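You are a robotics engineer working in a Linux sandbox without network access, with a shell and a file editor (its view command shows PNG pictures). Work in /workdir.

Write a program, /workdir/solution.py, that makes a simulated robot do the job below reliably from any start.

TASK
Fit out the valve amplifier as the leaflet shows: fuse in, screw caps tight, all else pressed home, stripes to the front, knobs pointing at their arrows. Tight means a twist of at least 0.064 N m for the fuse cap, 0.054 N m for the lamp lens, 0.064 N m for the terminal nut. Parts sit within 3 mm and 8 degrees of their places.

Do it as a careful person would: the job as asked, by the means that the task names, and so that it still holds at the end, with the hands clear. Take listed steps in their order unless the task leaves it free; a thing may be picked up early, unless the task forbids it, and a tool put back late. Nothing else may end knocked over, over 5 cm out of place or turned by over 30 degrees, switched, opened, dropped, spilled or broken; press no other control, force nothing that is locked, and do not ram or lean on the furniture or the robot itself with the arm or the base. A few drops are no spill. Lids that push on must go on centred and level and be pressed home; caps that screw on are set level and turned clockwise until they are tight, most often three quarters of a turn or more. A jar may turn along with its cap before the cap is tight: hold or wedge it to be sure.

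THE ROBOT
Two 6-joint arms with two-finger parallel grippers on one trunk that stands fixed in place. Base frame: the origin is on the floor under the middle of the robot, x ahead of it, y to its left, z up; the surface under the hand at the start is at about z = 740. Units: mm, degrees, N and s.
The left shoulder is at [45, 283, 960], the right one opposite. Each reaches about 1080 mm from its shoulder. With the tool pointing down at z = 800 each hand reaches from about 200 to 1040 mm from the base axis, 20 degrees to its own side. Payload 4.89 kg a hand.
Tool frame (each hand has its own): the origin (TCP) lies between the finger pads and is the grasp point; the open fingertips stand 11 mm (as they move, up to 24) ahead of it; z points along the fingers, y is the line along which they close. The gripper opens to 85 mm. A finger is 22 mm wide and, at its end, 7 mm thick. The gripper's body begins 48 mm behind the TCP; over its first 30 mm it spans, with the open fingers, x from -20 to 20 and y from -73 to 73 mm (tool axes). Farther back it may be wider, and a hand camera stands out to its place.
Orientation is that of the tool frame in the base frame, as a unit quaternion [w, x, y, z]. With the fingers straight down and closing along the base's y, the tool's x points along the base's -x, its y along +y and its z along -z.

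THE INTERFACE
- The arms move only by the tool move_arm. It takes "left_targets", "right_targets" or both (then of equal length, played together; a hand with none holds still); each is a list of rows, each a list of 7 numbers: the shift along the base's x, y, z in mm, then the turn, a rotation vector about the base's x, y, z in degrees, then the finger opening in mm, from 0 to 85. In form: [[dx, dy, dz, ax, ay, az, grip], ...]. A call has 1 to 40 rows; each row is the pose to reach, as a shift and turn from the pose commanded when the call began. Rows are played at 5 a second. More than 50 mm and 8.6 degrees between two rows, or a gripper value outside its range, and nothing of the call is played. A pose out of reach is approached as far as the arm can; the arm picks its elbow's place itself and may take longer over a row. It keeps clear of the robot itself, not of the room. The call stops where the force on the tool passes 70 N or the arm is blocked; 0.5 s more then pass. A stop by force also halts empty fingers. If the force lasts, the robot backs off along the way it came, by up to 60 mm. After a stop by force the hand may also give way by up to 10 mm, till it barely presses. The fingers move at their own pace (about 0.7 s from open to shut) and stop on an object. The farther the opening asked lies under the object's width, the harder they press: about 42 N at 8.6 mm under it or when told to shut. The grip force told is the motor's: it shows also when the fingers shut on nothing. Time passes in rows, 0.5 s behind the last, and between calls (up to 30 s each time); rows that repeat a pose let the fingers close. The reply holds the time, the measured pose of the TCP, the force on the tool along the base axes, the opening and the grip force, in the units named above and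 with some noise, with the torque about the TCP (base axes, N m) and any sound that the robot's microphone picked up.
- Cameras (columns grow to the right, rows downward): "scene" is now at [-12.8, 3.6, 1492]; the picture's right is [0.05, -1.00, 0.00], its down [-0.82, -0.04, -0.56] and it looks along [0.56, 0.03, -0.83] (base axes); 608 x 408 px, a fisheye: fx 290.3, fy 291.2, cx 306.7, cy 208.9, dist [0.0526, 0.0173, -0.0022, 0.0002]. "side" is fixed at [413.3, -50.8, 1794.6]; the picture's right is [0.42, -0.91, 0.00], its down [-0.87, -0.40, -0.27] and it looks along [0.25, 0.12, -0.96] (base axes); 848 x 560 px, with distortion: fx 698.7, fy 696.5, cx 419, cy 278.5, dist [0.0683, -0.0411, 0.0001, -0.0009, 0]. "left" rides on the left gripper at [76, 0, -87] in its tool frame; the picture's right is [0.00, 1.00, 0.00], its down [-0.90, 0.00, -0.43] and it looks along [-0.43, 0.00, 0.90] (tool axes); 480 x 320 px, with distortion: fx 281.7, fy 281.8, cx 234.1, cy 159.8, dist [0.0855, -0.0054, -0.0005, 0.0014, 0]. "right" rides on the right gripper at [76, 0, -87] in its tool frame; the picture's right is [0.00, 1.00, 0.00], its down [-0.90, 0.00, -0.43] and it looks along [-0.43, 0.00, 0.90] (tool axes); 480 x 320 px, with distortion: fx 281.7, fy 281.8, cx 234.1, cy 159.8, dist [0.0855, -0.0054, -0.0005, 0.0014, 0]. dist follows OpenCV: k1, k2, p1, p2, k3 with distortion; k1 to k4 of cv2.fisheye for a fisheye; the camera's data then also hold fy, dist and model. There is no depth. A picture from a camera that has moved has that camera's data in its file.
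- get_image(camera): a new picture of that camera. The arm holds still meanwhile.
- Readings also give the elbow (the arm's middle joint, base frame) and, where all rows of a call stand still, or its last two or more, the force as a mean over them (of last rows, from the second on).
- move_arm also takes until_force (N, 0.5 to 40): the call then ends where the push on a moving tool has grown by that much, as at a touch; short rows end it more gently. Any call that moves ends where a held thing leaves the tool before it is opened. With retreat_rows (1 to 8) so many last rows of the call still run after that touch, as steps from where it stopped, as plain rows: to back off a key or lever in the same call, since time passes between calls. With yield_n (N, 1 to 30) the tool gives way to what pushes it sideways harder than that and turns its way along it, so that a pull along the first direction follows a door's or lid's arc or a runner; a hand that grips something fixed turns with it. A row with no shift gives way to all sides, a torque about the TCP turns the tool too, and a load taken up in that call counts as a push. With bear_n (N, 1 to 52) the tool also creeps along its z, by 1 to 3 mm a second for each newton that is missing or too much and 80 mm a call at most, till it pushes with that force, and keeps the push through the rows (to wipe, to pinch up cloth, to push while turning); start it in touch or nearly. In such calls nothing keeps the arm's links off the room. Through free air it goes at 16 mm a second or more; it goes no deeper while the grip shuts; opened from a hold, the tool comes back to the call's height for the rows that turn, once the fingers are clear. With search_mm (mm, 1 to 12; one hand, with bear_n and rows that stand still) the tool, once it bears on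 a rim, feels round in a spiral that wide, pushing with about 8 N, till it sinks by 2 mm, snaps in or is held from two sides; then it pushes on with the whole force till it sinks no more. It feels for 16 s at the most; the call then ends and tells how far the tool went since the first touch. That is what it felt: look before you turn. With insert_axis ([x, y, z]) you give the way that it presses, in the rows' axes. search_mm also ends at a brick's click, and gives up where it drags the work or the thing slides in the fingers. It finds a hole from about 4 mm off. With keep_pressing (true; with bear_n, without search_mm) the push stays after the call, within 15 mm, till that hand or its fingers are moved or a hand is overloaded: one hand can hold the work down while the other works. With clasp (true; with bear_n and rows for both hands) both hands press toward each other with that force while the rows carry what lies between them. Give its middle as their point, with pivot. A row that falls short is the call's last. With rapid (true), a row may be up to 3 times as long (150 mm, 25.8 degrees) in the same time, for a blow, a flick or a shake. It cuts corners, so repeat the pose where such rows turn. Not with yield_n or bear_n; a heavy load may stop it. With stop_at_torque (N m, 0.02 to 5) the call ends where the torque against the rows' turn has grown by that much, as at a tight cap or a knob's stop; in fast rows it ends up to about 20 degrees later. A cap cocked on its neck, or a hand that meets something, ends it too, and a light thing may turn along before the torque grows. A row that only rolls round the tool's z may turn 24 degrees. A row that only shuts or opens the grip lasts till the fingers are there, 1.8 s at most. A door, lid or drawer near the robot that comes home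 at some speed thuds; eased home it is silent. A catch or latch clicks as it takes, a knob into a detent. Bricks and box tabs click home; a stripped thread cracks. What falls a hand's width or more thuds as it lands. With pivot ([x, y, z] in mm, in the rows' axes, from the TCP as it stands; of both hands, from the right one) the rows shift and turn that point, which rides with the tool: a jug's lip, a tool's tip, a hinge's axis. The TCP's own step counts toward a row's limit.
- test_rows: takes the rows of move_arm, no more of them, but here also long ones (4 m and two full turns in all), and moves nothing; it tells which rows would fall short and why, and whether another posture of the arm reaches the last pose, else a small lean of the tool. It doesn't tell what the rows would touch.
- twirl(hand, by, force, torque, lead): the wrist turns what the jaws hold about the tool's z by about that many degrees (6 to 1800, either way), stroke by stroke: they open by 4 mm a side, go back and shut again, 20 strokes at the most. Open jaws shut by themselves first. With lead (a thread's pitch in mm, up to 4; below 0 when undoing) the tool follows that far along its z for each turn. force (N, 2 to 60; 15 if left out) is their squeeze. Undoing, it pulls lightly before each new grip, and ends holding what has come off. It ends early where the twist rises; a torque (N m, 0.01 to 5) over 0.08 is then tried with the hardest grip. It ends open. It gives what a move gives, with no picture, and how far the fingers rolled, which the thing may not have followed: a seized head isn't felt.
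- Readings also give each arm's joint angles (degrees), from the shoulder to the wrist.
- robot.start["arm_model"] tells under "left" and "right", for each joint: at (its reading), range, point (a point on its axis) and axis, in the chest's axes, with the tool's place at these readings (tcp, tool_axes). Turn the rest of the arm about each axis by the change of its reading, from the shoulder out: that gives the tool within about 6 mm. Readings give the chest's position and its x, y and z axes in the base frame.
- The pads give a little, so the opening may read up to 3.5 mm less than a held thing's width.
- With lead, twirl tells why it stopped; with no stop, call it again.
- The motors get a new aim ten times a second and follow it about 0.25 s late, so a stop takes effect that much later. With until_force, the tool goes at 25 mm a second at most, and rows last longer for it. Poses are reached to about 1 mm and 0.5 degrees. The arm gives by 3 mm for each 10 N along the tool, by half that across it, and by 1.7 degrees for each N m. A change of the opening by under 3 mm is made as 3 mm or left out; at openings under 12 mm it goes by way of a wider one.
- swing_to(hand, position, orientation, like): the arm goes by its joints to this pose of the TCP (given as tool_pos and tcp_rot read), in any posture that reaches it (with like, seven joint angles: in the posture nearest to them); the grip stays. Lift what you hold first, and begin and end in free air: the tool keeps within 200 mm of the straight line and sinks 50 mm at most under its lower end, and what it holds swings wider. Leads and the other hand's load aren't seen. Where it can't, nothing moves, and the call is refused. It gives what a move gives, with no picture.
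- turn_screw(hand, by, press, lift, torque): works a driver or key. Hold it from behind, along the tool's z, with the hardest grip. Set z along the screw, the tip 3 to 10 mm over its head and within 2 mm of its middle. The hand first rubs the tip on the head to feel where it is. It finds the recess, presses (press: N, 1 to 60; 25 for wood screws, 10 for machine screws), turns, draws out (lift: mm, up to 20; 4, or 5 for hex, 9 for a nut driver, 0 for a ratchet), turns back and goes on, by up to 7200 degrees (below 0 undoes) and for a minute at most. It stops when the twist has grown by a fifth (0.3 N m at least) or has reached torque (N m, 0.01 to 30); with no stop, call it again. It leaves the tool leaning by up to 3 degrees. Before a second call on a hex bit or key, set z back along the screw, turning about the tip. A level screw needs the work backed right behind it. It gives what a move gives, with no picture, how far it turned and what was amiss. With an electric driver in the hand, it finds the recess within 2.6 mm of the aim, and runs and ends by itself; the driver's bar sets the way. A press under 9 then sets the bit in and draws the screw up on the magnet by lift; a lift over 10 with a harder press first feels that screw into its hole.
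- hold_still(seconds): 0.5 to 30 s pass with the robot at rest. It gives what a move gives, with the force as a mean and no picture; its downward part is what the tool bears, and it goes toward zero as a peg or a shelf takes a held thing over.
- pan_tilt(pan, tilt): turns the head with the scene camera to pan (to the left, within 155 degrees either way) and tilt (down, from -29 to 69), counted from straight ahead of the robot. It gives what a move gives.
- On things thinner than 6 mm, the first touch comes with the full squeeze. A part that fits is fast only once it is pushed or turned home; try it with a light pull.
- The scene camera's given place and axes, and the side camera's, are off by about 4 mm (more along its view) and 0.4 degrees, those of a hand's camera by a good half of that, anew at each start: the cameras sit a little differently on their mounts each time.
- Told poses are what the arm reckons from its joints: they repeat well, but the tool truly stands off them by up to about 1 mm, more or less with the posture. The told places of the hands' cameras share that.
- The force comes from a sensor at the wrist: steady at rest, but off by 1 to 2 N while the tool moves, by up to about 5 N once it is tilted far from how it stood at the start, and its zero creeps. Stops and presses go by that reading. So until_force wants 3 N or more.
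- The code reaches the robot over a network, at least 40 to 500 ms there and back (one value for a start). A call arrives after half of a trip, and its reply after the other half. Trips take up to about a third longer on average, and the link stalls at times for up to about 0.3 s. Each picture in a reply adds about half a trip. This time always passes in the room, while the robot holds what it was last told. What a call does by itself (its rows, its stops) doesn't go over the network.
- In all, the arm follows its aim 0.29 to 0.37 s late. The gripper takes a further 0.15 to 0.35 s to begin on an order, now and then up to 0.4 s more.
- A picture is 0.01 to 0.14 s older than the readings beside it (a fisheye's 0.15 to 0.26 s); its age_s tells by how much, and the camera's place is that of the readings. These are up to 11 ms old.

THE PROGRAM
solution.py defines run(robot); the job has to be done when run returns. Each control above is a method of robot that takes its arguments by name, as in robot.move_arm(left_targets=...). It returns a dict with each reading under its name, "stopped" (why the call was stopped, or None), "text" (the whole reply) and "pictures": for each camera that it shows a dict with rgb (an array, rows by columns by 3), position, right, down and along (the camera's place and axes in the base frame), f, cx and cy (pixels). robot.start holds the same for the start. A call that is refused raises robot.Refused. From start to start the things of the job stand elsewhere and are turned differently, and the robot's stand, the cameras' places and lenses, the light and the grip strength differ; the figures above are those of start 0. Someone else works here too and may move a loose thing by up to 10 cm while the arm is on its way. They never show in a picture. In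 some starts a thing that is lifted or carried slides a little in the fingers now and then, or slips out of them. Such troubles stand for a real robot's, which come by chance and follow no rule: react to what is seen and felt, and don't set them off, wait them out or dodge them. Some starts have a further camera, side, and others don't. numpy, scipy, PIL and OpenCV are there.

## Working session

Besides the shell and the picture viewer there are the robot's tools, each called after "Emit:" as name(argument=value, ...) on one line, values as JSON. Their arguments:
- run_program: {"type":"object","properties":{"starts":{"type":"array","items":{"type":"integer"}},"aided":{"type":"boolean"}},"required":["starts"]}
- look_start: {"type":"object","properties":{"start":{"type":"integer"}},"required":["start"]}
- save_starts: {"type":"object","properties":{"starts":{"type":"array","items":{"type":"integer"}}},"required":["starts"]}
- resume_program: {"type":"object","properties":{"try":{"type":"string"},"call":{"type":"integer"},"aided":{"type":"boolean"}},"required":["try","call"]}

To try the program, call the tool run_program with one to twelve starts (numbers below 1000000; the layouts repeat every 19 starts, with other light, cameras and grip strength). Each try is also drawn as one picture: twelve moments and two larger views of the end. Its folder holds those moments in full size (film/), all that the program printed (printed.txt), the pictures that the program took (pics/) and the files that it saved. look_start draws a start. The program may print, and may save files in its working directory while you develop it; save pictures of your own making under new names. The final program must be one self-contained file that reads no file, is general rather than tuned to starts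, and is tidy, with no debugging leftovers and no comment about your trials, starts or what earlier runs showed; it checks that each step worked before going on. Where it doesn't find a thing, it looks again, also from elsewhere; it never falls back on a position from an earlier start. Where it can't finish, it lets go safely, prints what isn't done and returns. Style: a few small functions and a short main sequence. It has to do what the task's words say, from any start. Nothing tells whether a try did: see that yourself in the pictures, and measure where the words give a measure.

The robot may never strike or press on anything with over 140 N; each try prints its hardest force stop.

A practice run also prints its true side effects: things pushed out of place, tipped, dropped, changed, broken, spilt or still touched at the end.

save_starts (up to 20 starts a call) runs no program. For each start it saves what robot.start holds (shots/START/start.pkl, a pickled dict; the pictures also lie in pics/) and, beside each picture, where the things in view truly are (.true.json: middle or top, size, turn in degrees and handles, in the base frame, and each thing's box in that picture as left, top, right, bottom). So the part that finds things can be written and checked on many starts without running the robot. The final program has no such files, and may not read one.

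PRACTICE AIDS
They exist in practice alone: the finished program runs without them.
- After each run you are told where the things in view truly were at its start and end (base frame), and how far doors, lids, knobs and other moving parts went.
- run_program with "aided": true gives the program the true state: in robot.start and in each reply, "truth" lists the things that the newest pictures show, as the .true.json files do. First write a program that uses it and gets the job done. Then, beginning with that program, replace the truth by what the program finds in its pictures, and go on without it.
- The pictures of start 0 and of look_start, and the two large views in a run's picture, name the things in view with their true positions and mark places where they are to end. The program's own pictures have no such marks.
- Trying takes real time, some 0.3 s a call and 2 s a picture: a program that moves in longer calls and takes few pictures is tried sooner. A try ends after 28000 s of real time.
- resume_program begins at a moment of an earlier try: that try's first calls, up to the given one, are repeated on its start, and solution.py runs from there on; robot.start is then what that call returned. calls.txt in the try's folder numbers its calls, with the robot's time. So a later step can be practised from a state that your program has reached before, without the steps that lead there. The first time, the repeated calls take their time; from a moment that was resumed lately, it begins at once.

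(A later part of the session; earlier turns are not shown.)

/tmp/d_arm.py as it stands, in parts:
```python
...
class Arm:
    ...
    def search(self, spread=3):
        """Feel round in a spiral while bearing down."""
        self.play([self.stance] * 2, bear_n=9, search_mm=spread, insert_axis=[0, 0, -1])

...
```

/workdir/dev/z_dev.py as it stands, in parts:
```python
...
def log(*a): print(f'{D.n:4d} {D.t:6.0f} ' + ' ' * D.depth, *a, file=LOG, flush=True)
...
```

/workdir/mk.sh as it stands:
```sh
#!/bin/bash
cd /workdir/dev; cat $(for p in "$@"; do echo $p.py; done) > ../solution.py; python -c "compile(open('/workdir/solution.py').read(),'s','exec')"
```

```bash
cd /workdir/runs; cat > ../dev/t73.py <<'E'
import glob,re,collections,numpy as np
R=[]
for f in sorted(glob.glob('/workdir/runs/0[2-9]*/log.txt')):
    name=f.split('/')[-2]
    if int(name[:3])<27: continue
    L=[l for l in open(f) if 'merit' not in l]; lies=False; pick=None
    for i,l in enumerate(L):
        m=re.search(r'take_hold .*?(left|right) \[(.*?)\]',l)
        if m: pick=np.array(m[2].split(),float); arm=m[1]
        m=re.search(r'refit -> ([a-z ]+) \[(.*?)\] ([SL]).*err \[(.*?)\]',l)
        if m: kind,lies,err=m[1],m[3]=='L',np.array(m[4].split(),float)
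        m=re.search(r' set_down \[(.*?)\]',l)
        if m and 'let_go' not in L[i-1] and lies and pick is not None:
            put=np.array(m[1].split(),float); nxt=''.join(L[i+1:i+3]); slip='left the fingers' in nxt
            h=np.radians(pick[3]); e=(err[0]*np.cos(h)+err[1]*np.sin(h),-err[0]*np.sin(h)+err[1]*np.cos(h))
            R.append((kind,pick[4],put[4],slip,name,np.hypot(*(put-pick)[:2]),e,arm,l.split()[1]))
            if slip:
                lr=[x for x in L[i+1:i+5] if 'STOP' in x]
                print(name,kind,arm,pick,put,np.round(e,1),lr[0][14:45] if lr else '')
c=collections.Counter((r[0],r[1],r[2].round()) for r in R); s=collections.Counter((r[0],r[1],r[2].round()) for r in R if r[3])
for k in sorted(c):
    if c[k]>2 or s[k]: print(k[0],k[1],k[2],c[k],s[k])
E
python ../dev/t73.py; grep -h "TROUBLE.*left the fingers" -A1 03[0-9]*/log.txt | grep "last reply" | cut -c1-190
```

```text
031_start128 capacitor left [478.8 259.8 768.2 114.  -35. ] [600.7 327.9 810.9  24.   55. ] [0.7 0.4]  STOP stopped in row 1 (left ha
031_start135 capacitor left [561.   16.9 768.6 187.4  25. ] [608.5 198.4 794.  112.4 -65. ] [ 0.5 -0.3]  STOP stopped in row 3 (left ha
037_start149 capacitor left [587.7 -63.7 767.  -81.4 -45. ] [651.7 331.4 801.3   8.6  45. ] [ 0.2 -0. ]  STOP stopped in row 3 (left ha
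037_start151 capacitor left [542.8 215.9 767.    6.4  45. ] [709.5 296.5 800.6 111.4 -45. ] [ 1.4 -0.6]  STOP stopped in row 10 (left h
039_start176 capacitor left [470.1 341.3 768.2 117.2 -35. ] [640.5 392.6 797.  -32.8  55. ] [0.8 0.3]  STOP stopped in row 2 (left ha
capacitor -55.0 35.0 31 0
capacitor -45.0 45.0 38 1
capacitor -35.0 55.0 21 2
capacitor -25.0 65.0 11 0
capacitor -15.0 -15.0 4 0
capacitor 0.0 -0.0 31 0
capacitor 5.0 5.0 5 0
capacitor 15.0 15.0 8 0
capacitor 20.0 20.0 3 0
capacitor 25.0 -65.0 23 1
capacitor 35.0 -55.0 8 0
capacitor 45.0 -45.0 53 1
fuse cap -55.0 35.0 3 0
fuse cap -45.0 45.0 13 0
fuse cap -30.0 -30.0 3 0
fuse cap 25.0 -65.0 7 0
fuse cap 30.0 30.0 4 0
fuse cap 45.0 -45.0 4 0
screening can -55.0 35.0 15 0
screening can -45.0 45.0 4 0
screening can -35.0 55.0 44 0
screening can -25.0 65.0 5 0
screening can -10.0 -10.0 6 0
screening can 0.0 -0.0 18 0
screening can 25.0 -65.0 94 0
screening can 35.0 -55.0 17 0
 616   1796  last reply: t: 1796.4 left_tool_pos: [486.6, 21.7, 869.3] left_tcp_rot: [-0.327, 0.626, 0.628, 0.327] left_contact_force: [1.5, -2.9, -0.5] left_moment: [0.35, 0.2, 0.05] left_f
 568   1653  last reply: t: 1653.1 left_tool_pos: [478.6, 260.4, 887.5] left_tcp_rot: [0.158, 0.8, -0.526, 0.244] left_contact_force: [3.3, 0.6, -1.5] left_moment: [-0.1, 0.34, -0.27] left_f
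 665   1728  last reply: t: 1728.0 left_tool_pos: [907.7, 340.7, 932.5] left_tcp_rot: [-0.146, 0.727, 0.652, 0.16] left_contact_force: [-1.1, 0.4, -0.9] left_moment: [0.03, -0.08, -0.08] lef
1008   2376  last reply: t: 2375.5 left_tool_pos: [280.1, 639.2, 1079.9] left_tcp_rot: [-0.002, -0.173, 0.985, 0.003] left_contact_force: [-0.7, -0.7, 0.0] left_moment: [0.15, -0.06, 0.01] l
 589   1777  last reply: t: 1776.6 left_tool_pos: [561.2, 16.4, 873.1] left_tcp_rot: [0.014, 0.975, 0.061, -0.215] left_contact_force: [0.1, -1.1, -2.4] left_moment: [0.11, 0.17, -0.08] left
 580   1594  last reply: t: 1593.5 left_tool_pos: [585.7, -46.1, 918.8] left_tcp_rot: [0.072, 0.819, 0.56, -0.104] left_contact_force: [-0.4, 1.7, -0.1] left_moment: [-0.23, -0.05, 0.06] lef
 393   1207  last reply: t: 1206.9 left_tool_pos: [554.8, -10.8, 857.3] left_tcp_rot: [0.001, -0.287, 0.958, -0.003] left_contact_force: [-1.4, -0.9, 0.7] left_moment: [0.13, -0.21, -0.01] l
 659   1765  last reply: t: 1765.0 left_tool_pos: [587.7, -64.8, 885.5] left_tcp_rot: [-0.289, 0.605, 0.699, 0.249] left_contact_force: [1.9, -0.2, 1.5] left_moment: [-0.11, 0.14, 0.15] left
 519   1554  last reply: t: 1554.5 left_tool_pos: [633.8, 258.9, 840.7] left_tcp_rot: [-0.028, -0.524, 0.851, -0.017] left_contact_force: [-1.2, -0.3, 0.4] left_moment: [0.04, -0.18, 0.0] le
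 535   1573  last reply: t: 1573.1 left_tool_pos: [470.7, 341.8, 827.3] left_tcp_rot: [0.158, 0.815, -0.496, 0.254] left_contact_force: [1.8, -3.9, 1.0] left_moment: [0.48, 0.25, -0.06] left
```

```bash
cd /workdir; cat all.sh; ./all.sh; wc solution.py; python -m pyflakes solution.py 2>&1 | head; sed -n 1,330p solution.py
```

```text
#!/bin/bash
/workdir/mk.sh a_core b_solid c_things d_arm e_parts f_bench g_plan h_skills i_main "$@"
 1638 10443 81537 solution.py
python3.13: No module named pyflakes
"""Fit out the valve amplifier, part by part, in the order of its leaflet.

Lengths are in mm, angles in degrees. A pose is a 4 x 4 matrix in the base frame.
A stance is [x, y, z, heading, lean] of a tool: the heading is the way its camera
faces, and the lean swings the fingers from straight down toward the heading.
"""
from collections import Counter
from contextlib import suppress
from dataclasses import dataclass, replace
from functools import cache, partial
from itertools import product

import cv2
import numpy as np
from scipy.ndimage import distance_transform_edt, gaussian_filter, maximum_filter
from scipy.optimize import least_squares
from scipy.signal import fftconvolve
from scipy.spatial import Delaunay, cKDTree
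from scipy.spatial.transform import Rotation

TABLE = 740.0
UP = np.array([0.0, 0.0, 1.0])


class Trouble(Exception):
    """A step went amiss and has to be looked at anew."""


# ---------------------------------------------------------------- geometry

def unit(v):
    return v / (np.linalg.norm(v, axis=-1, keepdims=True) + 1e-12)


def wrap(angle, period=360.0):
    return (angle + period / 2) % period - period / 2


def bearing(v):
    return np.degrees(np.arctan2(v[..., 1], v[..., 0]))


def spoke(angle):
    a = np.radians(angle)
    return np.stack([np.cos(a), np.sin(a), 0 * a], -1)


def pose(place=(0, 0, 0), turn=(0, 0, 0)):
    """The pose with this origin and this rotation vector."""
    m = np.eye(4)
    m[:3, :3] = Rotation.from_rotvec(np.array(turn, float), degrees=True).as_matrix()
    m[:3, 3] = place
    return m


def upright(place, yaw=0.0):
    return pose(place, (0, 0, yaw))


def inverse(m):
    return np.linalg.inv(m)


def carry(m, points):
    return np.asarray(points, float) @ np.swapaxes(m[..., :3, :3], -1, -2) + (
        m[..., None, :3, 3] if m.ndim > 2 else m[:3, 3])


def turn_between(a, b):
    """The rotation vector that takes the axes of pose a to those of pose b."""
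    return Rotation.from_matrix(b[..., :3, :3] @ a[:3, :3].T).as_rotvec(degrees=True)


def tool_pose(stance):
    stance = np.asarray(stance, float)
    ahead, lean = spoke(stance[..., 3]), np.radians(stance[..., 4:])
    m = np.zeros(stance.shape[:-1] + (4, 4))
    m[..., :3, 0] = -ahead * np.cos(lean) - UP * np.sin(lean)
    m[..., :3, 1] = spoke(stance[..., 3] + 90)
    m[..., :3, 2] = ahead * np.sin(lean) - UP * np.cos(lean)
    m[..., :3, 3] = stance[..., :3]
    m[..., 3, 3] = 1
    return m


def stance_of(tool):
    lean = np.degrees(np.arctan2(-tool[2, 0], -tool[2, 2]))
    return np.array([*tool[:3, 3], wrap(bearing(tool[:3, 1]) - 90), lean])


def between(start, end, step, turn):
    """Evenly spaced stances that follow start and finish with end."""
    way = np.asarray(end, float) - start
    count = max(1, int(np.ceil(max(np.linalg.norm(way[:3]) / step, np.linalg.norm(way[3:]) / turn))))
    return start + np.arange(1, count + 1)[:, None] / count * way


# ---------------------------------------------------------------- solids and outlines

@dataclass
class Solid:
    """A box, or a cylinder round its z, given by its middle's pose and half its sizes."""
    at: np.ndarray
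    half: np.ndarray
    round: bool = False

    def moved(self, by):
        return Solid(by @ self.at, self.half, self.round)

    def distance(self, points):
        q = np.abs((points - self.at[:3, 3]) @ self.at[:3, :3])
        if self.round:
            q = np.stack([np.hypot(q[..., 0], q[..., 1]), q[..., 2]], -1) - self.half[1:]
        else:
            q = q - self.half
        return np.linalg.norm(np.maximum(q, 0), axis=-1) + np.minimum(q.max(-1), 0)

    def corners(self, margin=0.0):
        if self.round:
            local = np.vstack([spoke(np.arange(0, 360, 20)) + UP * z for z in (-1, 1)])
        else:
            local = np.array(list(product((-1, 0, 1), repeat=3)))
        return carry(self.at, local * (self.half + margin))

    def balls(self):
        """Spheres that about fill the solid, as rows of centre and radius."""
        radius = min(self.half.min(), 14)
        inner = np.array(list(product(*(np.linspace(radius - h, h - radius, int(np.ceil((h - radius) / (0.8 * radius))) + 1)
                                        for h in self.half))))
        if self.round:
            inner[:, :2] *= np.minimum(1, (self.half[0] - radius) / np.hypot(inner[:, :1] + 1e-9, inner[:, 1:2]))
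        return np.c_[carry(self.at, inner), np.full(len(inner), radius)]


def box(low, high):
    return Solid(pose(np.add(low, high) / 2), np.abs(np.subtract(high, low)) / 2)


def drum(radius, bottom, top, x=0.0, y=0.0):
    return Solid(pose((x, y, (bottom + top) / 2)), np.array([radius, radius, (top - bottom) / 2]), True)


def clearance(solids, points, radii=0.0, enough=40.0):
    """How far each sphere stays from the nearest solid, counted up to enough."""
    room = np.full(points.shape[:-1], float(enough))
    flat = points.reshape(-1, 3)
    bounds = box(flat.min(0), flat.max(0))
    for solid in solids:
        if bounds.distance(solid.at[:3, 3]) < np.linalg.norm(solid.half) + np.max(radii) + enough:
            room = np.minimum(room, solid.distance(points) - radii)
    return room


def arc(centre, radius, angles, shade=0):
    """Outline rows: point, direction, and whether the right side is brighter (1) or darker (-1)."""
    angles = np.asarray(angles, float)
    return np.c_[centre + radius * spoke(angles), spoke(angles + 90), np.full(len(angles), shade)]


def line(start, end, count, shade=0):
    way = np.subtract(end, start)
    share = (np.arange(count)[:, None] + 0.5) / count
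    return np.c_[start + share * way, np.tile([*unit(way), shade], (count, 1))]


def polygon(corners, spacing, shade=0):
    ends = zip(corners, np.roll(corners, -1, 0))
    return np.vstack([line(a, b, int(np.linalg.norm(b - a) / spacing) + 1, shade) for a, b in ends])


def rectangle(x, y, z):
    return np.array([(x, -y, z), (x, y, z), (-x, y, z), (-x, -y, z)], float)


def lathe_outline(profile, eye):
    """The rims and flanks that show from eye of a round thing, given as (radius, height) from below."""
    corners = np.array([(0, profile[0][1]), *profile, (0, profile[-1][1])], float)
    normals = unit(np.diff(corners, axis=0)[:, ::-1] * [1, -1])
    angles, toward, away = np.arange(5.0, 360, 10), bearing(eye), max(np.hypot(*eye[:2]), 1e-6)
    offsets = normals[:, 1] * eye[2] - (normals * corners[:-1]).sum(1)
    faces = normals[:, :1] * away * np.cos(np.radians(angles - toward)) + offsets[:, None] > 0
    rows = []
    for i, (radius, height) in enumerate(profile):
        sharp = normals[i] @ normals[i + 1] < 0.6
        rows.append(arc(UP * height, radius, angles[faces[i] | faces[i + 1] if sharp else faces[i] ^ faces[i + 1]]))
    for low, high, normal, offset in zip(corners[1:], corners[2:], normals[1:], offsets[1:]):
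        count = int(min((high[1] - low[1]) * np.hypot(*unit(eye)[:2]) / 1.6, 18))
        if count and abs(offset) < normal[0] * away:
            for side in np.array([-1, 1]) * np.degrees(np.arccos(-offset / normal[0] / away)):
                rows.append(line(*(r * spoke(toward + side) + UP * z for r, z in (low, high)), count))
    return np.vstack(rows)


# ---------------------------------------------------------------- seeing

MOUNT = pose((75.6, 0, -86.8), (0, -25.43, 0)) @ pose(turn=(0, 0, 90))
SHIFTS, TURNS = np.eye(6)[:3], np.eye(6)[3:]
SLIDING = np.array([SHIFTS[0], SHIFTS[1], TURNS[2]])


def fingertip(gap):
    """How far the fingertips stand ahead of the TCP."""
    return np.sqrt(57.5 ** 2 - (gap / 2 - 5.7) ** 2) - 33.3


def finger_solids(gap):
    tip = fingertip(gap)
    pieces = [(11, 0, 7.5, 0, 15), (11, 0, 14, 6, 42), (14, 0, 33, 40, 60), (19, -gap / 2, 66 - 0.4 * gap, 58, 85)]
    return [box((-x, side * (gap / 2 + inner), tip - back), (x, side * (gap / 2 + outer), tip - front))
            for side in (-1, 1) for x, inner, outer, front, back in pieces]


class View:
    """A hand camera's picture, freed of lens distortion, and where it was taken from."""

    def __init__(self, picture, arm):
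        self.arm, self.gap = arm, arm.gap
        axes = np.array([picture["right"], picture["down"], picture["along"]]).T
        self.tool = pose(arm.tool[:3, 3], Rotation.from_matrix(axes @ MOUNT[:3, :3].T).as_rotvec(degrees=True))
        self.lens = np.array([[picture["f"], 0, picture["cx"]], [0, picture["fy"], picture["cy"]], [0, 0, 1]])
        height, width = picture["rgb"].shape[:2]
        u, v = cv2.initUndistortRectifyMap(self.lens, np.array(picture["dist"], float), None, self.lens,
                                           (width, height), cv2.CV_32FC1)
        rgb = picture["rgb"].astype(np.float32)
        self.rgb = cv2.GaussianBlur(cv2.remap(rgb, u, v, cv2.INTER_CUBIC, borderMode=cv2.BORDER_REPLICATE), (0, 0), 0.5)
        self.grain = 1.0 + 2 * np.median(np.linalg.norm(np.diff(self.rgb, axis=1), axis=-1))
        self.frame = (u > 2) & (u < width - 3) & (v > 2) & (v < height - 3)
        self.frame &= ~self.cover([s.moved(self.tool) for s in finger_solids(self.gap)], 1.5)

    @property
    def camera(self):
        return self.tool @ self.arm.mount

    @property
    def eye(self):
        return self.camera[:3, 3]

    def project(self, points, mount=None):
        camera = self.camera if mount is None else self.tool @ mount
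        local = (points - camera[:3, 3]) @ camera[:3, :3]
        return local[..., :2] / np.maximum(local[..., 2:], 3) * self.lens.diagonal()[:2] + self.lens[:2, 2]

    def sample(self, uv):
        """Colours at pixel places, which come as rows by columns by 2."""
        return cv2.remap(self.rgb, uv.astype(np.float32), None, cv2.INTER_CUBIC, borderMode=cv2.BORDER_REPLICATE)

    def cover(self, solids, margin=0.0):
        """The pixels that these solids fill."""
        mask = np.zeros(self.rgb.shape[:2], np.uint8)
        for solid in solids:
            hull = cv2.convexHull(self.project(solid.corners(margin)).round().astype(np.int32))
            cv2.fillConvexPoly(mask, hull, 1)
        return mask > 0

    def shows(self, points, hidden=None):
        u, v = np.moveaxis(self.project(points).round().astype(int), -1, 0)
        height, width = self.frame.shape
        clear = self.frame if hidden is None else self.frame & ~hidden
        return (u >= 0) & (u < width) & (v >= 0) & (v < height) & clear[v % height, u % width]

    def in_front(self, solids, point):
        """The pixels filled by those solids that may hide something at point."""
        ray = point + np.linspace(0, 1, 40)[:, None] ** 2 * (self.eye - point)
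        return self.cover([s for s in solids if np.argmin(s.distance(ray)) > 0], 1.5)


class Trace:
    """How much of an edge a view shows beside each point of an outline."""
    STEP = 0.5

    def __init__(self, view, rows, place, reach, hidden):
        points = carry(place, rows[:, :3])
        shown = view.shows(points, hidden)
        self.view, self.local, self.points = view, rows[shown, :3], points[shown]
        if not len(self.points):
            return
        self.uv = view.project(self.points)
        along = unit(view.project(self.points + 0.1 * rows[shown, 3:6] @ place[:3, :3].T) - self.uv)
        self.normal = along[:, ::-1] * [-1, 1]
        count = int(reach * view.lens[0, 0] / np.linalg.norm(view.eye - self.points.mean(0)) / self.STEP) + 4
        self.offsets = np.arange(-count, count + 1) * self.STEP
        across = np.arange(-count - 1, count + 2)[None, :, None] * self.STEP * self.normal[:, None]
        colour = sum(view.sample((self.uv + side * along)[:, None] + across) for side in (-1, 0, 1)) / 3
        change = colour[:, 2:] - colour[:, :-2]
        shade = rows[shown, 6:]
        self.change = np.linalg.norm(change, axis=-1) * (shade * change.sum(-1) >= 0)
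        self.strength = self.change / (self.change + 2 * view.grain)

    def nearest(self, within):
        """Offset and strength of the best edge within so many pixels of each point."""
        left, mid, right = self.change[:, :-2], self.change[:, 1:-1], self.change[:, 2:]
        offset = self.offsets[1:-1] + self.STEP * (left - right) / np.minimum(2 * (left - 2 * mid + right), -1e-6)
        strength = self.strength[:, 1:-1] * (mid >= left) * (mid > right)
        merit = strength * np.exp(-0.5 * (offset / within) ** 2)
        best = np.arange(len(mid)), merit.argmax(1)
        return np.where(merit[best] > 0.02, offset[best], 0), np.where(merit[best] > 0.02, strength[best], 0)

    def support(self):
        """How much of an edge there is right at each point, from 0 to 1."""
        offset, strength = self.nearest(1.0)
        return strength * np.exp(-(offset / 0.9) ** 2)

    def rates(self, place, moves):
        """Pixels by which each point crosses its edge for one unit of each move of the thing."""
        moved = [carry(nudged(place, 0.1 * move), self.local) for move in moves]
        return np.stack([((self.view.project(m) - self.uv) * self.normal).sum(1) * 10 for m in moved], 1)


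def nudged(place, twist):
    """The pose after a shift and a turn about its own origin, both in base axes."""
    m = pose(turn=twist[3:]) @ place
    m[:3, 3] = place[:3, 3] + twist[:3]
    return m


def trace(views, outline, place, reach, hidden):
    traces = [Trace(v, outline(carry(inverse(place), v.eye)), place, reach, h) for v, h in zip(views, hidden)]
    return [t for t in traces if len(t.points) >= 6]


def fit(views, outline, place, moves, reach, solids=(), covers=()):
    """Slide an outline onto the edges in the views, by up to reach units of each move.

    Solids may hide it and covers do. Returns the pose, the mean edge strength along the
    outline (0 to 1) and the number of points seen.
    """
    sample = outline(np.array([0, 100.0, 200]))[:, :3]
    hidden = [v.in_front(solids, carry(place, sample.mean(0))) | v.cover(covers, 1) for v in views]
    lever = np.linalg.norm(sample, axis=1).max()
    unit_size = np.linalg.norm(moves[:, :3], axis=1) + np.radians(np.linalg.norm(moves[:, 3:], axis=1)) * lever
```

```bash
cd /workdir; sed -n 330,760p solution.py
```

```text
    unit_size = np.linalg.norm(moves[:, :3], axis=1) + np.radians(np.linalg.norm(moves[:, 3:], axis=1)) * lever
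    tries = np.random.default_rng(0).uniform(-1, 1, (60 * 3 ** min(len(moves), 4), len(moves)))
    for span in [s for s in (reach, reach / 3) if s > 1] + [0, 0, 0]:
        traces = trace(views, outline, place, 1.3 * span * np.linalg.norm(unit_size), hidden)
        if not traces:
            return place, 0.0, 0
        step = search_step(traces, place, moves, tries * span) if span else polish_step(traces, place, moves)
        place = nudged(place, step @ moves)
    support = np.concatenate([t.support() for t in trace(views, outline, place, 0, hidden)] + [[]])
    return place, support.sum() / max(len(support), 1), len(support)


def search_step(traces, place, moves, steps):
    total = -0.01 * sum(len(t.points) for t in traces) * (steps ** 2).sum(1) / (steps ** 2).max()
    for t in traces:
        index = (t.rates(place, moves) @ steps.T - t.offsets[0]) / t.STEP + 0.5
        ridge = t.strength - 0.7 * cv2.blur(t.strength, (13, 1))
        total += np.take_along_axis(ridge, index.astype(int).clip(0, len(t.offsets) - 1), 1).sum(0)
    return steps[total.argmax()]


def polish_step(traces, place, moves):
    rates = np.vstack([t.rates(place, moves) for t in traces])
    offset, strength = np.concatenate([t.nearest(1.2) for t in traces], 1)
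    step = np.zeros(len(moves))
    for _ in range(4):
        weighted = rates.T * strength ** 2 / (1 + ((offset - rates @ step) / 0.5) ** 2)
        step = np.linalg.solve(weighted @ rates + 0.03 * np.eye(len(moves)), weighted @ offset)
    return step


def level_grid(low, high, z, pitch):
    x, y = np.meshgrid(np.arange(low[0], high[0], pitch), np.arange(low[1], high[1], pitch), indexing="ij")
    return np.stack([x, y, np.full_like(x, z)], -1)


def edge_field(views, grid, solids=()):
    """The edges that the views show in a level grid, as complex numbers: their strength, and twice their angle."""
    total, weights = np.zeros(grid.shape[:2], np.complex64), np.full(grid.shape[:2], 0.02, np.float32)
    for view in views:
        shown = np.argwhere(view.shows(grid[::10, ::10])) * 10
        if not len(shown):
            continue
        window = tuple(slice(max(a - 10, 0), b + 10) for a, b in zip(shown.min(0), shown.max(0)))
        uv = view.project(grid[window]).astype(np.float32)
        colour = cv2.GaussianBlur(view.sample(uv), (0, 0), 0.7)
        x, y = cv2.Sobel(colour, -1, 0, 1) / 4, cv2.Sobel(colour, -1, 1, 0) / 4
        xx, xy, yy = (cv2.transform(a * b, np.ones((1, 3))) for a, b in ((x, x), (x, y), (y, y)))
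        clear = cv2.erode((view.frame & ~view.cover(solids, 2)).astype(np.float32), np.ones((5, 5)))
        weight = cv2.remap(clear, uv, None, cv2.INTER_LINEAR) * unit(view.eye - grid[window])[..., 2] ** 4
        total[window] += weight * (xx - yy + 2j * xy) / (xx + yy + (1.5 * view.grain) ** 2)
        weights[window] += weight
    return gaussian_filter(total / weights, 0.6)


def busyness(edges, inner, outer):
    """The mean edge strength in a ring round each cell of an edge field; the radii are in cells."""
    away = np.hypot(*np.ogrid[-outer:outer + 1, -outer:outer + 1])
    ring = (away >= inner) & (away <= outer)
    return fftconvolve(np.abs(edges), (ring / ring.sum()).astype(np.float32), "same")


def sightings(edges, grid, rows, yaws, count, allowed=True, handicap=0):
    """The poses in the grid at which a flat outline best matches an edge field, with their scores."""
    pitch = grid[1, 0, 0] - grid[0, 0, 0]
    size = int(np.linalg.norm(rows[:, :2], axis=1).max() / pitch) + 1
    scores = []
    for yaw in yaws:
        cells = size - np.round(carry(upright(0, yaw), rows[:, :3])[:, :2] / pitch).astype(int)
        kernel = np.zeros((2 * size + 1,) * 2, np.complex64)
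        np.add.at(kernel, tuple(cells.T), -np.exp(-2j * np.radians(bearing(rows[:, 3:5]) + yaw)) / len(rows))
        scores.append(fftconvolve(edges, kernel, "same").real * allowed)
    best, which = np.max(scores, 0), np.argmax(scores, 0)
    peaks = np.argwhere((best == maximum_filter(best, size)) & (best > 0.05))
    best -= handicap
    peaks = sorted(map(tuple, peaks), key=lambda cell: -best[cell])[:count]
    return [(upright(grid[cell], yaws[which[cell]]), best[cell]) for cell in peaks]


def stereo_points(view, neighbours):
    """The points of textured surfaces on which two views from either side agree with this one."""
    def texture(v):
        colour = cv2.pyrDown(np.log(v.rgb.clip(0) + 30))
        return (colour - cv2.blur(colour, (5, 1))) * cv2.erode(v.frame.astype(np.uint8), np.ones((3, 11)))[::2, ::2, None]

    def mean(image):
        return cv2.blur(cv2.transform(image, np.ones((1, 3))), (5, 5))

    half = np.diag([0.5, 0.5, 1.0])
    own, rays, depths = texture(view), inverse(half @ view.lens), 1 / np.linspace(1 / 800, 1 / 160, 130)
    energy, match = mean(own ** 2), np.ones((len(depths), *own.shape[:2]), np.float32)
    for other in neighbours:
        theirs, step = texture(other), inverse(other.camera) @ view.camera
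        for layer, depth in zip(match, depths):
            plane = half @ other.lens @ (step[:3, :3] + np.outer(step[:3, 3], UP) / depth) @ rays
            seen = cv2.warpPerspective(theirs, plane, own.shape[1::-1], flags=cv2.WARP_INVERSE_MAP | cv2.INTER_LINEAR)
            np.minimum(layer, 2 * mean(own * seen) / (energy + mean(seen ** 2) + 1e-4), out=layer)
    best = match.argmax(0)
    rival = np.where(np.abs(np.arange(len(depths))[:, None, None] - best) > 5, match, -1).max(0)
    v, u = np.nonzero((match.max(0) > np.maximum(0.7, rival + 0.08)) & (np.abs(own).max(-1) > 0.015))
    return carry(view.camera, np.c_[u, v, np.ones(len(u))] @ rays.T * depths[best[v, u], None])


def scan(rows):
    """The points above the table that show in rows of views taken side by side, without strays and phantoms in mid-air."""
    points = np.vstack([stereo_points(b, (a, c)) for row in rows for a, b, c in zip(row, row[1:], row[2:])])
    points = points[points[:, 2] > TABLE + 13]
    points = points[cKDTree(points).query(points, [30])[0][:, 0] < 18]
    return points[(points[:, 2] < TABLE + 200) | (cKDTree(points).query(points - 100 * UP)[0] < 60)]


# ---------------------------------------------------------------- the chassis and the rack

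PLATE_MOVES = SLIDING * [[1], [1], [0.4]]
BENCH = (300, -650), (1100, 650)
DECK = 50.0
SHELF = 20.0
CIRCLE = np.arange(7.5, 360, 15)
RINGS = [(-88, -3, 20), (88, -3, 20), (0, 58, 19), (-48, 58, 15), (48, 58, 15)]
DECK_RINGS = np.vstack([arc((x, y, DECK), r, CIRCLE, shade) for x, y, outer in RINGS
                        for r, shade in ((outer, 1), (11.7, -1))])
DECK_MARKS = np.vstack([DECK_RINGS, polygon(rectangle(149.5, 89.5, DECK), 12, -1)])
CHASSIS = [box((-150, -90, 0), (150, 90, DECK)), drum(9, DECK, 72, -128, -62), drum(9, DECK, 61, -87, -62),
           *(drum(4, DECK, 65, x, -62) for x in (-42, 0, 42)), *(drum(5, DECK, 68, x, -62) for x in (87, 128)),
           *(drum(13, DECK, 57, x, -3) for x in (-29, 29)),
           *(box((side * 82, 47, DECK), (side * 146, 74, 106)) for side in (-1, 1)),
           *(box((side * 89, 33, DECK), (side * 139, 88, 100)) for side in (-1, 1))]
RACK = box((-135, -62.5, 0), (135, 62.5, SHELF))
RACK_HOLES = [(-35, 34, SHELF), (35, 34, SHELF)]
RACK_MARKS = np.vstack([polygon(rectangle(135, 62.5, SHELF), 6), *(arc(hole, 8, np.arange(0, 360, 8)) for hole in RACK_HOLES)])


def find_plate(views, marks, former, solids=()):
    """The pose of a thing on the table whose level top carries these marks, or None. It turns little from a former pose."""
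    grid = level_grid(*BENCH, TABLE + marks[0, 2], 2.5)
    yaws, least = (np.arange(0, 360, 2), 0.4) if former is None else (bearing(former[:3, 0]) + np.arange(-40, 41, 2), 0.3)
    for place, score in sightings(edge_field(views, grid, solids), grid, marks, yaws, 1):
        if score > least:
            return fit(views, lambda eye: marks, nudged(place, -marks[0, 2] * SHIFTS[2]), PLATE_MOVES, 6, solids)[0]


def calibrate(views, chassis):
    """Find how the camera sits on its hand from views of the deck from all round; returns the chassis's pose."""
    arm, free = views[0].arm, np.vstack([SLIDING, SHIFTS[2]]) * [[1], [1], [0.3], [1]]
    for reach in (9, 2, 0):
        seen = [fit([view], lambda eye: DECK_MARKS, chassis, free, reach) for view in views]
        traces = [Trace(view, DECK_RINGS, place, 0, None) for view, (place, quality, _) in zip(views, seen) if quality > 0.4]
        edges = [(t, *t.nearest(1.2)) for t in traces if len(t.points) > 20]
        if len(edges) < 4:
            raise Trouble("the deck did not show well enough to set up a camera")

        def guess(x, start=upright([*chassis[:2, 3], TABLE], bearing(chassis[:3, 0]))):
            return MOUNT @ pose(x[:3], x[3:6]), nudged(start, np.r_[x[6:9], 0, 0, x[9]])

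        def misfit(x):
            mount, place = guess(x)
            off = np.concatenate([(((t.view.project(carry(place, t.local), mount) - t.uv) * t.normal).sum(1) - offset)
                                  * strength for t, offset, strength in edges])
            return np.r_[off / np.sqrt(1 + np.abs(off) / 0.3), x[:3] / 5, x[3:6] / 0.6, x[8] / 2]

        arm.mount, chassis = guess(least_squares(misfit, np.zeros(10)).x)
    return chassis


# ---------------------------------------------------------------- the arms

SPAN, ROLL = 812.0, 165.0
STROKE = 90     # how far the hand turns at a time when it screws something on
PARKED = (280, 640, 1080, 20, 0)
PALM = [box((-20, -40, -85), (20, 40, -48)), drum(38, -113, -85), box((62, -22, -118), (97, 22, -81)),
        box((-55, -17, -129), (-30, 17, -78))]
WRIST_BALLS = [(50, 0, -120, 22), (0, 0, -145, 42), (0, 0, -195, 45), (0, 0, -242, 60)]
TRUNK = [box((-200, -480, 0), (130, 480, 1050)), box((-200, -130, 0), (130, 130, 1600))]


@cache
def hand_balls(gap):
    edges = np.vstack([solid.corners(-2.5) for solid in PALM if not solid.round])
    return np.vstack([solid.balls() for solid in PALM + finger_solids(gap)] + [WRIST_BALLS, np.c_[edges, np.full(len(edges), 3)]])


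def raised(stance, by):
    return stance + np.multiply.outer(by, [0, 0, 1, 0, 0])


def backed(stance, by):
    """The stance drawn back along its own fingers."""
    way = tool_pose(stance)[..., :3, 2] * np.asarray(by)[..., None]
    return stance - np.concatenate([way, 0 * way[..., :2]], -1)


class Arm:
    """One arm: its readings, its reach and its plain moves."""

    def __init__(self, robot, side):
        self.robot, self.side = robot, side
        self.sign = 1 if side == "left" else -1
        self.shoulder = np.array(robot.start["chest position"]) + (60, 420 * self.sign, 0)
        self.mount, self.grip, self.snapped = MOUNT, 85.0, False
        self.load = self.hold = self.origin = None
        self.tried = np.zeros((0, 5))       # the stances with which it has reached for parts, and their twins
        self.read(robot.start)

    def read(self, reply):
        w, x, y, z = reply[self.side + "_tcp_rot"]
        self.tool = pose(reply[self.side + "_tool_pos"], Rotation.from_quat([x, y, z, w]).as_rotvec(degrees=True))
        self.gap, self.force = reply[self.side + "_finger_gap"], np.array(reply[self.side + "_contact_force"])
        self.snapped |= "snap" in str(reply.get("heard"))
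        return reply

    def mirrored(self, stance):
        """This arm's match of a stance of the left arm."""
        return np.array(stance, float) * [1, self.sign, 1, self.sign, 1]

    def links(self, tool):
        """Where the wrist's joints lie for tool poses, how far the arm spans and how far the hand rolls."""
        z = tool[..., :3, 2]
        wrist = tool[..., :3, 3] - 242 * z
        out = wrist - self.shoulder
        aside = np.degrees(np.arcsin(np.minimum(134 / np.hypot(out[..., 0], out[..., 1]), 1)))
        plane = bearing(out) + self.sign * aside
        across = spoke(plane + 90)
        stem = unit(np.cross(z, across))
        joints = np.stack([wrist - 100 * stem + self.sign * share * across for share in (0, 67, 134)], -2)
        roll = np.degrees(np.arctan2((tool[..., :3, 1] * stem).sum(-1), -(tool[..., :3, 0] * stem).sum(-1)))
        return joints, np.linalg.norm(joints[..., -1, :] - self.shoulder, axis=-1), roll, plane

    def leeway(self, stance):
        """About how far the arm is from its joints' ends, from the other shoulder and from folding onto itself."""
        tool = tool_pose(stance)
        _, span, roll, plane = self.links(tool)
        fold = (tool[..., :3, 2] * spoke(plane + 90 * self.sign)).sum(-1)
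        return np.min([SPAN - span, span - 220, 2 * (ROLL - np.abs(roll)), 5 * (57 + plane * self.sign), 200 * (0.76 - fold)], 0)

    def strain(self, stance):
        """A cost that grows as the arm nears its limits."""
        _, span, roll, _ = self.links(tool_pose(stance))
        return (span - 770).clip(0) / 10 + (np.abs(roll) - 110).clip(0) / 15

    def within_reach(self, stance):
        """The stance, shifted toward the shoulder or away from it as far as needed."""
        shifted = stance + np.outer(sorted(range(-80, 300, 5), key=abs), [*unit(self.shoulder[:2] - stance[:2]), 0, 0, 0])
        return shifted[(self.leeway(shifted) > 0).argmax()]

    def unwound(self, stance):
        """The same stance, with its heading counted the way that the wrist really turns."""
        *_, roll, plane = self.links(tool_pose(stance))
        return np.r_[stance[:3], plane - roll + wrap(stance[3] - plane + roll), stance[4]]

    @property
    def stance(self):
        return self.unwound(stance_of(self.tool))

    def stance_for(self, place):
        """The stance that puts the held part at this pose."""
        return stance_of(place @ inverse(self.hold))

    def play(self, stances, **options):
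        return self.follow(tool_pose(stances), **options)

    def follow(self, tools, **options):
        """Play tool poses as the rows of one call; returns why it was stopped, if it was."""
        shifts = np.round(tools[:, :3, 3] - self.tool[:3, 3])
        rows = np.c_[shifts, turn_between(self.tool, tools), np.full(len(tools), self.grip)]
        stopped = self.read(self.robot.move_arm(**{self.side + "_targets": rows.tolist()}, **options))["stopped"]
        if self.load:
            self.load.place = self.tool @ self.hold
            if self.gap < self.load.kind.radius:
                name, self.load = self.load.kind.name, None
                raise Trouble(f"the {name} left the fingers")
        return stopped

    def glide(self, goal, step=35.0):
        """Go straight through free air."""
        for allowed in (1.2, 4):
            path = between(self.stance, self.unwound(goal), step, 8)
            for first in range(0, len(path), 20):
                if stopped := self.play(path[first:first + 20]):
                    raise Trouble(f"the {self.side} arm was {stopped}")
            if np.linalg.norm(self.tool[:3, 3] - goal[:3]) < allowed:
                return
        raise Trouble(f"the {self.side} arm fell short")

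    def feel(self, goal, force, step=2.0):
        """Creep straight to the goal; tells whether a touch ended the move before."""
        path = between(self.stance, self.unwound(goal), step, 3)
        return any(self.play(path[first:first + 40], until_force=force) for first in range(0, len(path), 40))

    def sink(self, level, force, step=2.0):
        """Creep straight down to below the level, till a touch; returns how far above the level that was."""
        self.feel(raised(self.stance, level - self.stance[2] - 4 - force / 2), force, step)
        return self.stance[2] - level

    def search(self, spread=3):
        """Feel round in a spiral while bearing down."""
        self.play([self.stance] * 2, bear_n=9, search_mm=spread, insert_axis=[0, 0, -1])

    def sweep(self):
        """Turn slowly through a good quarter while bearing down; where the held part catches, feel round for its holes."""
        start = self.stance
        for _ in range(4):
            turn = min(start[3] + 96 - self.stance[3], 50)
            if turn < 3 or self.stance[2] < start[2] - 2:
                return
            if self.play(between(self.stance, self.stance + [0, 0, 0, turn, 0], 1, 1.3), bear_n=7, stop_at_torque=0.07):
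                self.rise(3)
                self.play([np.r_[start[:2], self.stance[2:]]])
                self.search(2)

    def is_caught(self):
        """Whether a nudge to either side shows the held part to stand in something."""
        aside, pushes = np.round(2.3 * self.tool[:3, 1]), []
        for shift in (aside + UP, -2 * aside, aside - UP):
            self.play([self.stance + np.r_[shift, 0, 0]] * 3)
            pushes.append(self.force @ unit(aside))
        return pushes[1] - pushes[0] > 3

    def stroke(self, lead):
        """Screw on by one stroke and turn the open hand back; tells whether the twist rose."""
        start = self.tool
        reply = self.read(self.robot.twirl(hand=self.side, by=STROKE, force=15, torque=0.1, lead=lead))
        self.grip, back = self.gap, bearing((inverse(self.tool) @ start)[:3, 0])
        self.follow(np.array([self.tool @ upright(0, turn) for turn in np.linspace(0, back, int(abs(back) / 8) + 2)]))
        return "torque" in (reply["stopped"] or "")

    def rise(self, by):
        self.play(between(self.stance, raised(self.stance, by), 15, 8))

    def set_grip(self, grip):
        self.grip = float(np.clip(grip, 0, 85))
        self.play([self.stance] * 2)

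    def look(self):
        return View(self.robot.get_image(camera=self.side)["pictures"][self.side], self)


# ---------------------------------------------------------------- the parts

@dataclass(eq=False)
class Kind:
    """A sort of part. Its own frame stands in the middle of its bottom, with x toward its mark."""
    name: str
    profile: list       # (radius, height) from below
    tint: tuple         # logarithms of red over green and of blue over green; None for glass
    holds: tuple        # heights at which the fingertips may take it, best first
    pins: float = 0     # how far its pins stand out below
    mark: tuple = ()    # the ends of its stripe or pointer, as (radius, height)
    period: float = 0   # the turn after which it fits its seat again; 0 if any turn will do
    lead: float = 0     # the pitch of its thread
    flats: float = 0    # the angle between its flats, if it has any

    @property
    def radius(self):
        return max(r for r, _ in self.profile)

    @property
    def height(self):
        return self.profile[-1][1]


GREY = (0.03, -0.06)
FUSE = Kind("fuse", [(3.1, 0), (3.1, 32)], None, (22,))
FUSE_CAP = Kind("fuse cap", [(9.1, 0), (9.1, 25.5)], GREY, (10,), lead=1.5)
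LENS = Kind("lamp lens", [(8.8, 0), (8.8, 9), (7.3, 13.5), (4, 16.5), (1, 17.5)], (0.49, -1.35), (3,), lead=1.25)
BLACK_NUT = Kind("black nut", [(7.6, 0), (7.6, 16)], GREY, (4,), lead=1.0)
RED_NUT = Kind("red nut", [(7.6, 0), (7.6, 16)], (0.8, -0.07), (4,), lead=1.0)
KNOB = Kind("knob", [(11, 0), (11, 16)], GREY, (4,), mark=((4, 16.5), (10, 16.5)), period=360, flats=30)
CAPACITOR = Kind("capacitor", [(13.4, 0), (13.4, 54)], (-0.33, 0.38), (25, 36), 11, ((13.5, 4), (13.5, 40)), 360)
CAN = Kind("screening can", [(15, 0), (15, 56), (13.3, 58)], GREY, (30, 40))
DRIVER = Kind("driver valve", [(10, 0), (10, 40), (7, 47), (3, 50)], None, (22,), 10, period=90)
RECTIFIER = Kind("rectifier", [(16.5, 0), (16, 72), (12, 81), (5, 86)], None, (45, 56), 14, ((17, 3), (17, 17)), 360)
OUTPUT = Kind("output valve", [(16.7, 0), (16.7, 26), (21.3, 65), (20, 76), (13, 92), (11, 103), (4, 108)],
              None, (52,), 14, ((17, 3), (17, 21)), 360)
RACK_STOCK = [(FUSE, -105, 34, 4), (DRIVER, -105, -34, SHELF), (DRIVER, -35, -34, SHELF), (RECTIFIER, 35, -34, SHELF),
              (OUTPUT, 105, -34, SHELF), (OUTPUT, 105, 34, SHELF)]


@dataclass(eq=False)
class Seat:
    """Where a part belongs on the chassis, as the leaflet shows it."""
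    kind: Kind
    at: tuple           # of the part's bottom, when it is home
    entry: float        # how far above home it first meets the seat
    slack: float        # how near to home it comes under a light push once it has entered
    turns: float = 0    # of its thread
    facing: float = -90

    @property
    def snaps(self):
        return not self.turns and self.kind is not FUSE

    @property
    def hover(self):
        return self.entry + 20

    def place(self, chassis, like=None):
        """The pose of the part at home; of all that will do, the one that is turned most like the given pose."""
        home, period = chassis @ upright(self.at, self.facing), self.kind.period
        turn = 0 if like is None else wrap(bearing(like[:3, 0]) - bearing(home[:3, 0]))
        return home @ upright(0, period * round(turn / period) if period else turn)

    def holds(self, part, chassis):
        return part.matches(Part(self.kind, self.place(chassis)))


SEATS = [Seat(FUSE, (-128, -62, 52), 20, 9), Seat(FUSE_CAP, (-128, -62, 62), 22, 5, 1.8), Seat(LENS, (-87, -62, 54), 7, 4.7, 2),
         Seat(BLACK_NUT, (128, -62, 55), 13, 7, 6), Seat(RED_NUT, (87, -62, 55), 13, 7, 6),
         *(Seat(KNOB, (x, -62, 53), 11, 6, facing=90) for x in (-42, 0, 42)),
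         *(Seat(CAPACITOR, (x, 58, DECK), 11, 8) for x in (-48, 48)),
         *(Seat(DRIVER, (x, -3, DECK), 10, 6.8) for x in (-29, 29)),
         *(Seat(CAN, (x, -3, DECK), 50, 4.2) for x in (-29, 29)),
         Seat(RECTIFIER, (0, 58, DECK), 14, 9), *(Seat(OUTPUT, (x, -3, DECK), 14, 9) for x in (-88, 88))]


def lying_pose(kind, middle, toward):
    """The pose of a part that lies with its middle there and its top toward that bearing."""
    return upright(middle, toward) @ pose((-kind.height / 2, 0, 0), (0, 90, 0))


@dataclass(eq=False)
class Part:
    kind: Kind
    place: np.ndarray
    keyed: bool = False     # whether its turn about its own axis is known
    seated: bool = False    # whether it has been put in its seat, and only awaits the check
    score: float = 0.0      # how well it stood out in the survey
    quality: float = 0.0    # how well its outline showed when it was last fitted

    @property
    def lies(self):
        return abs(self.place[2, 2]) < 0.7
```

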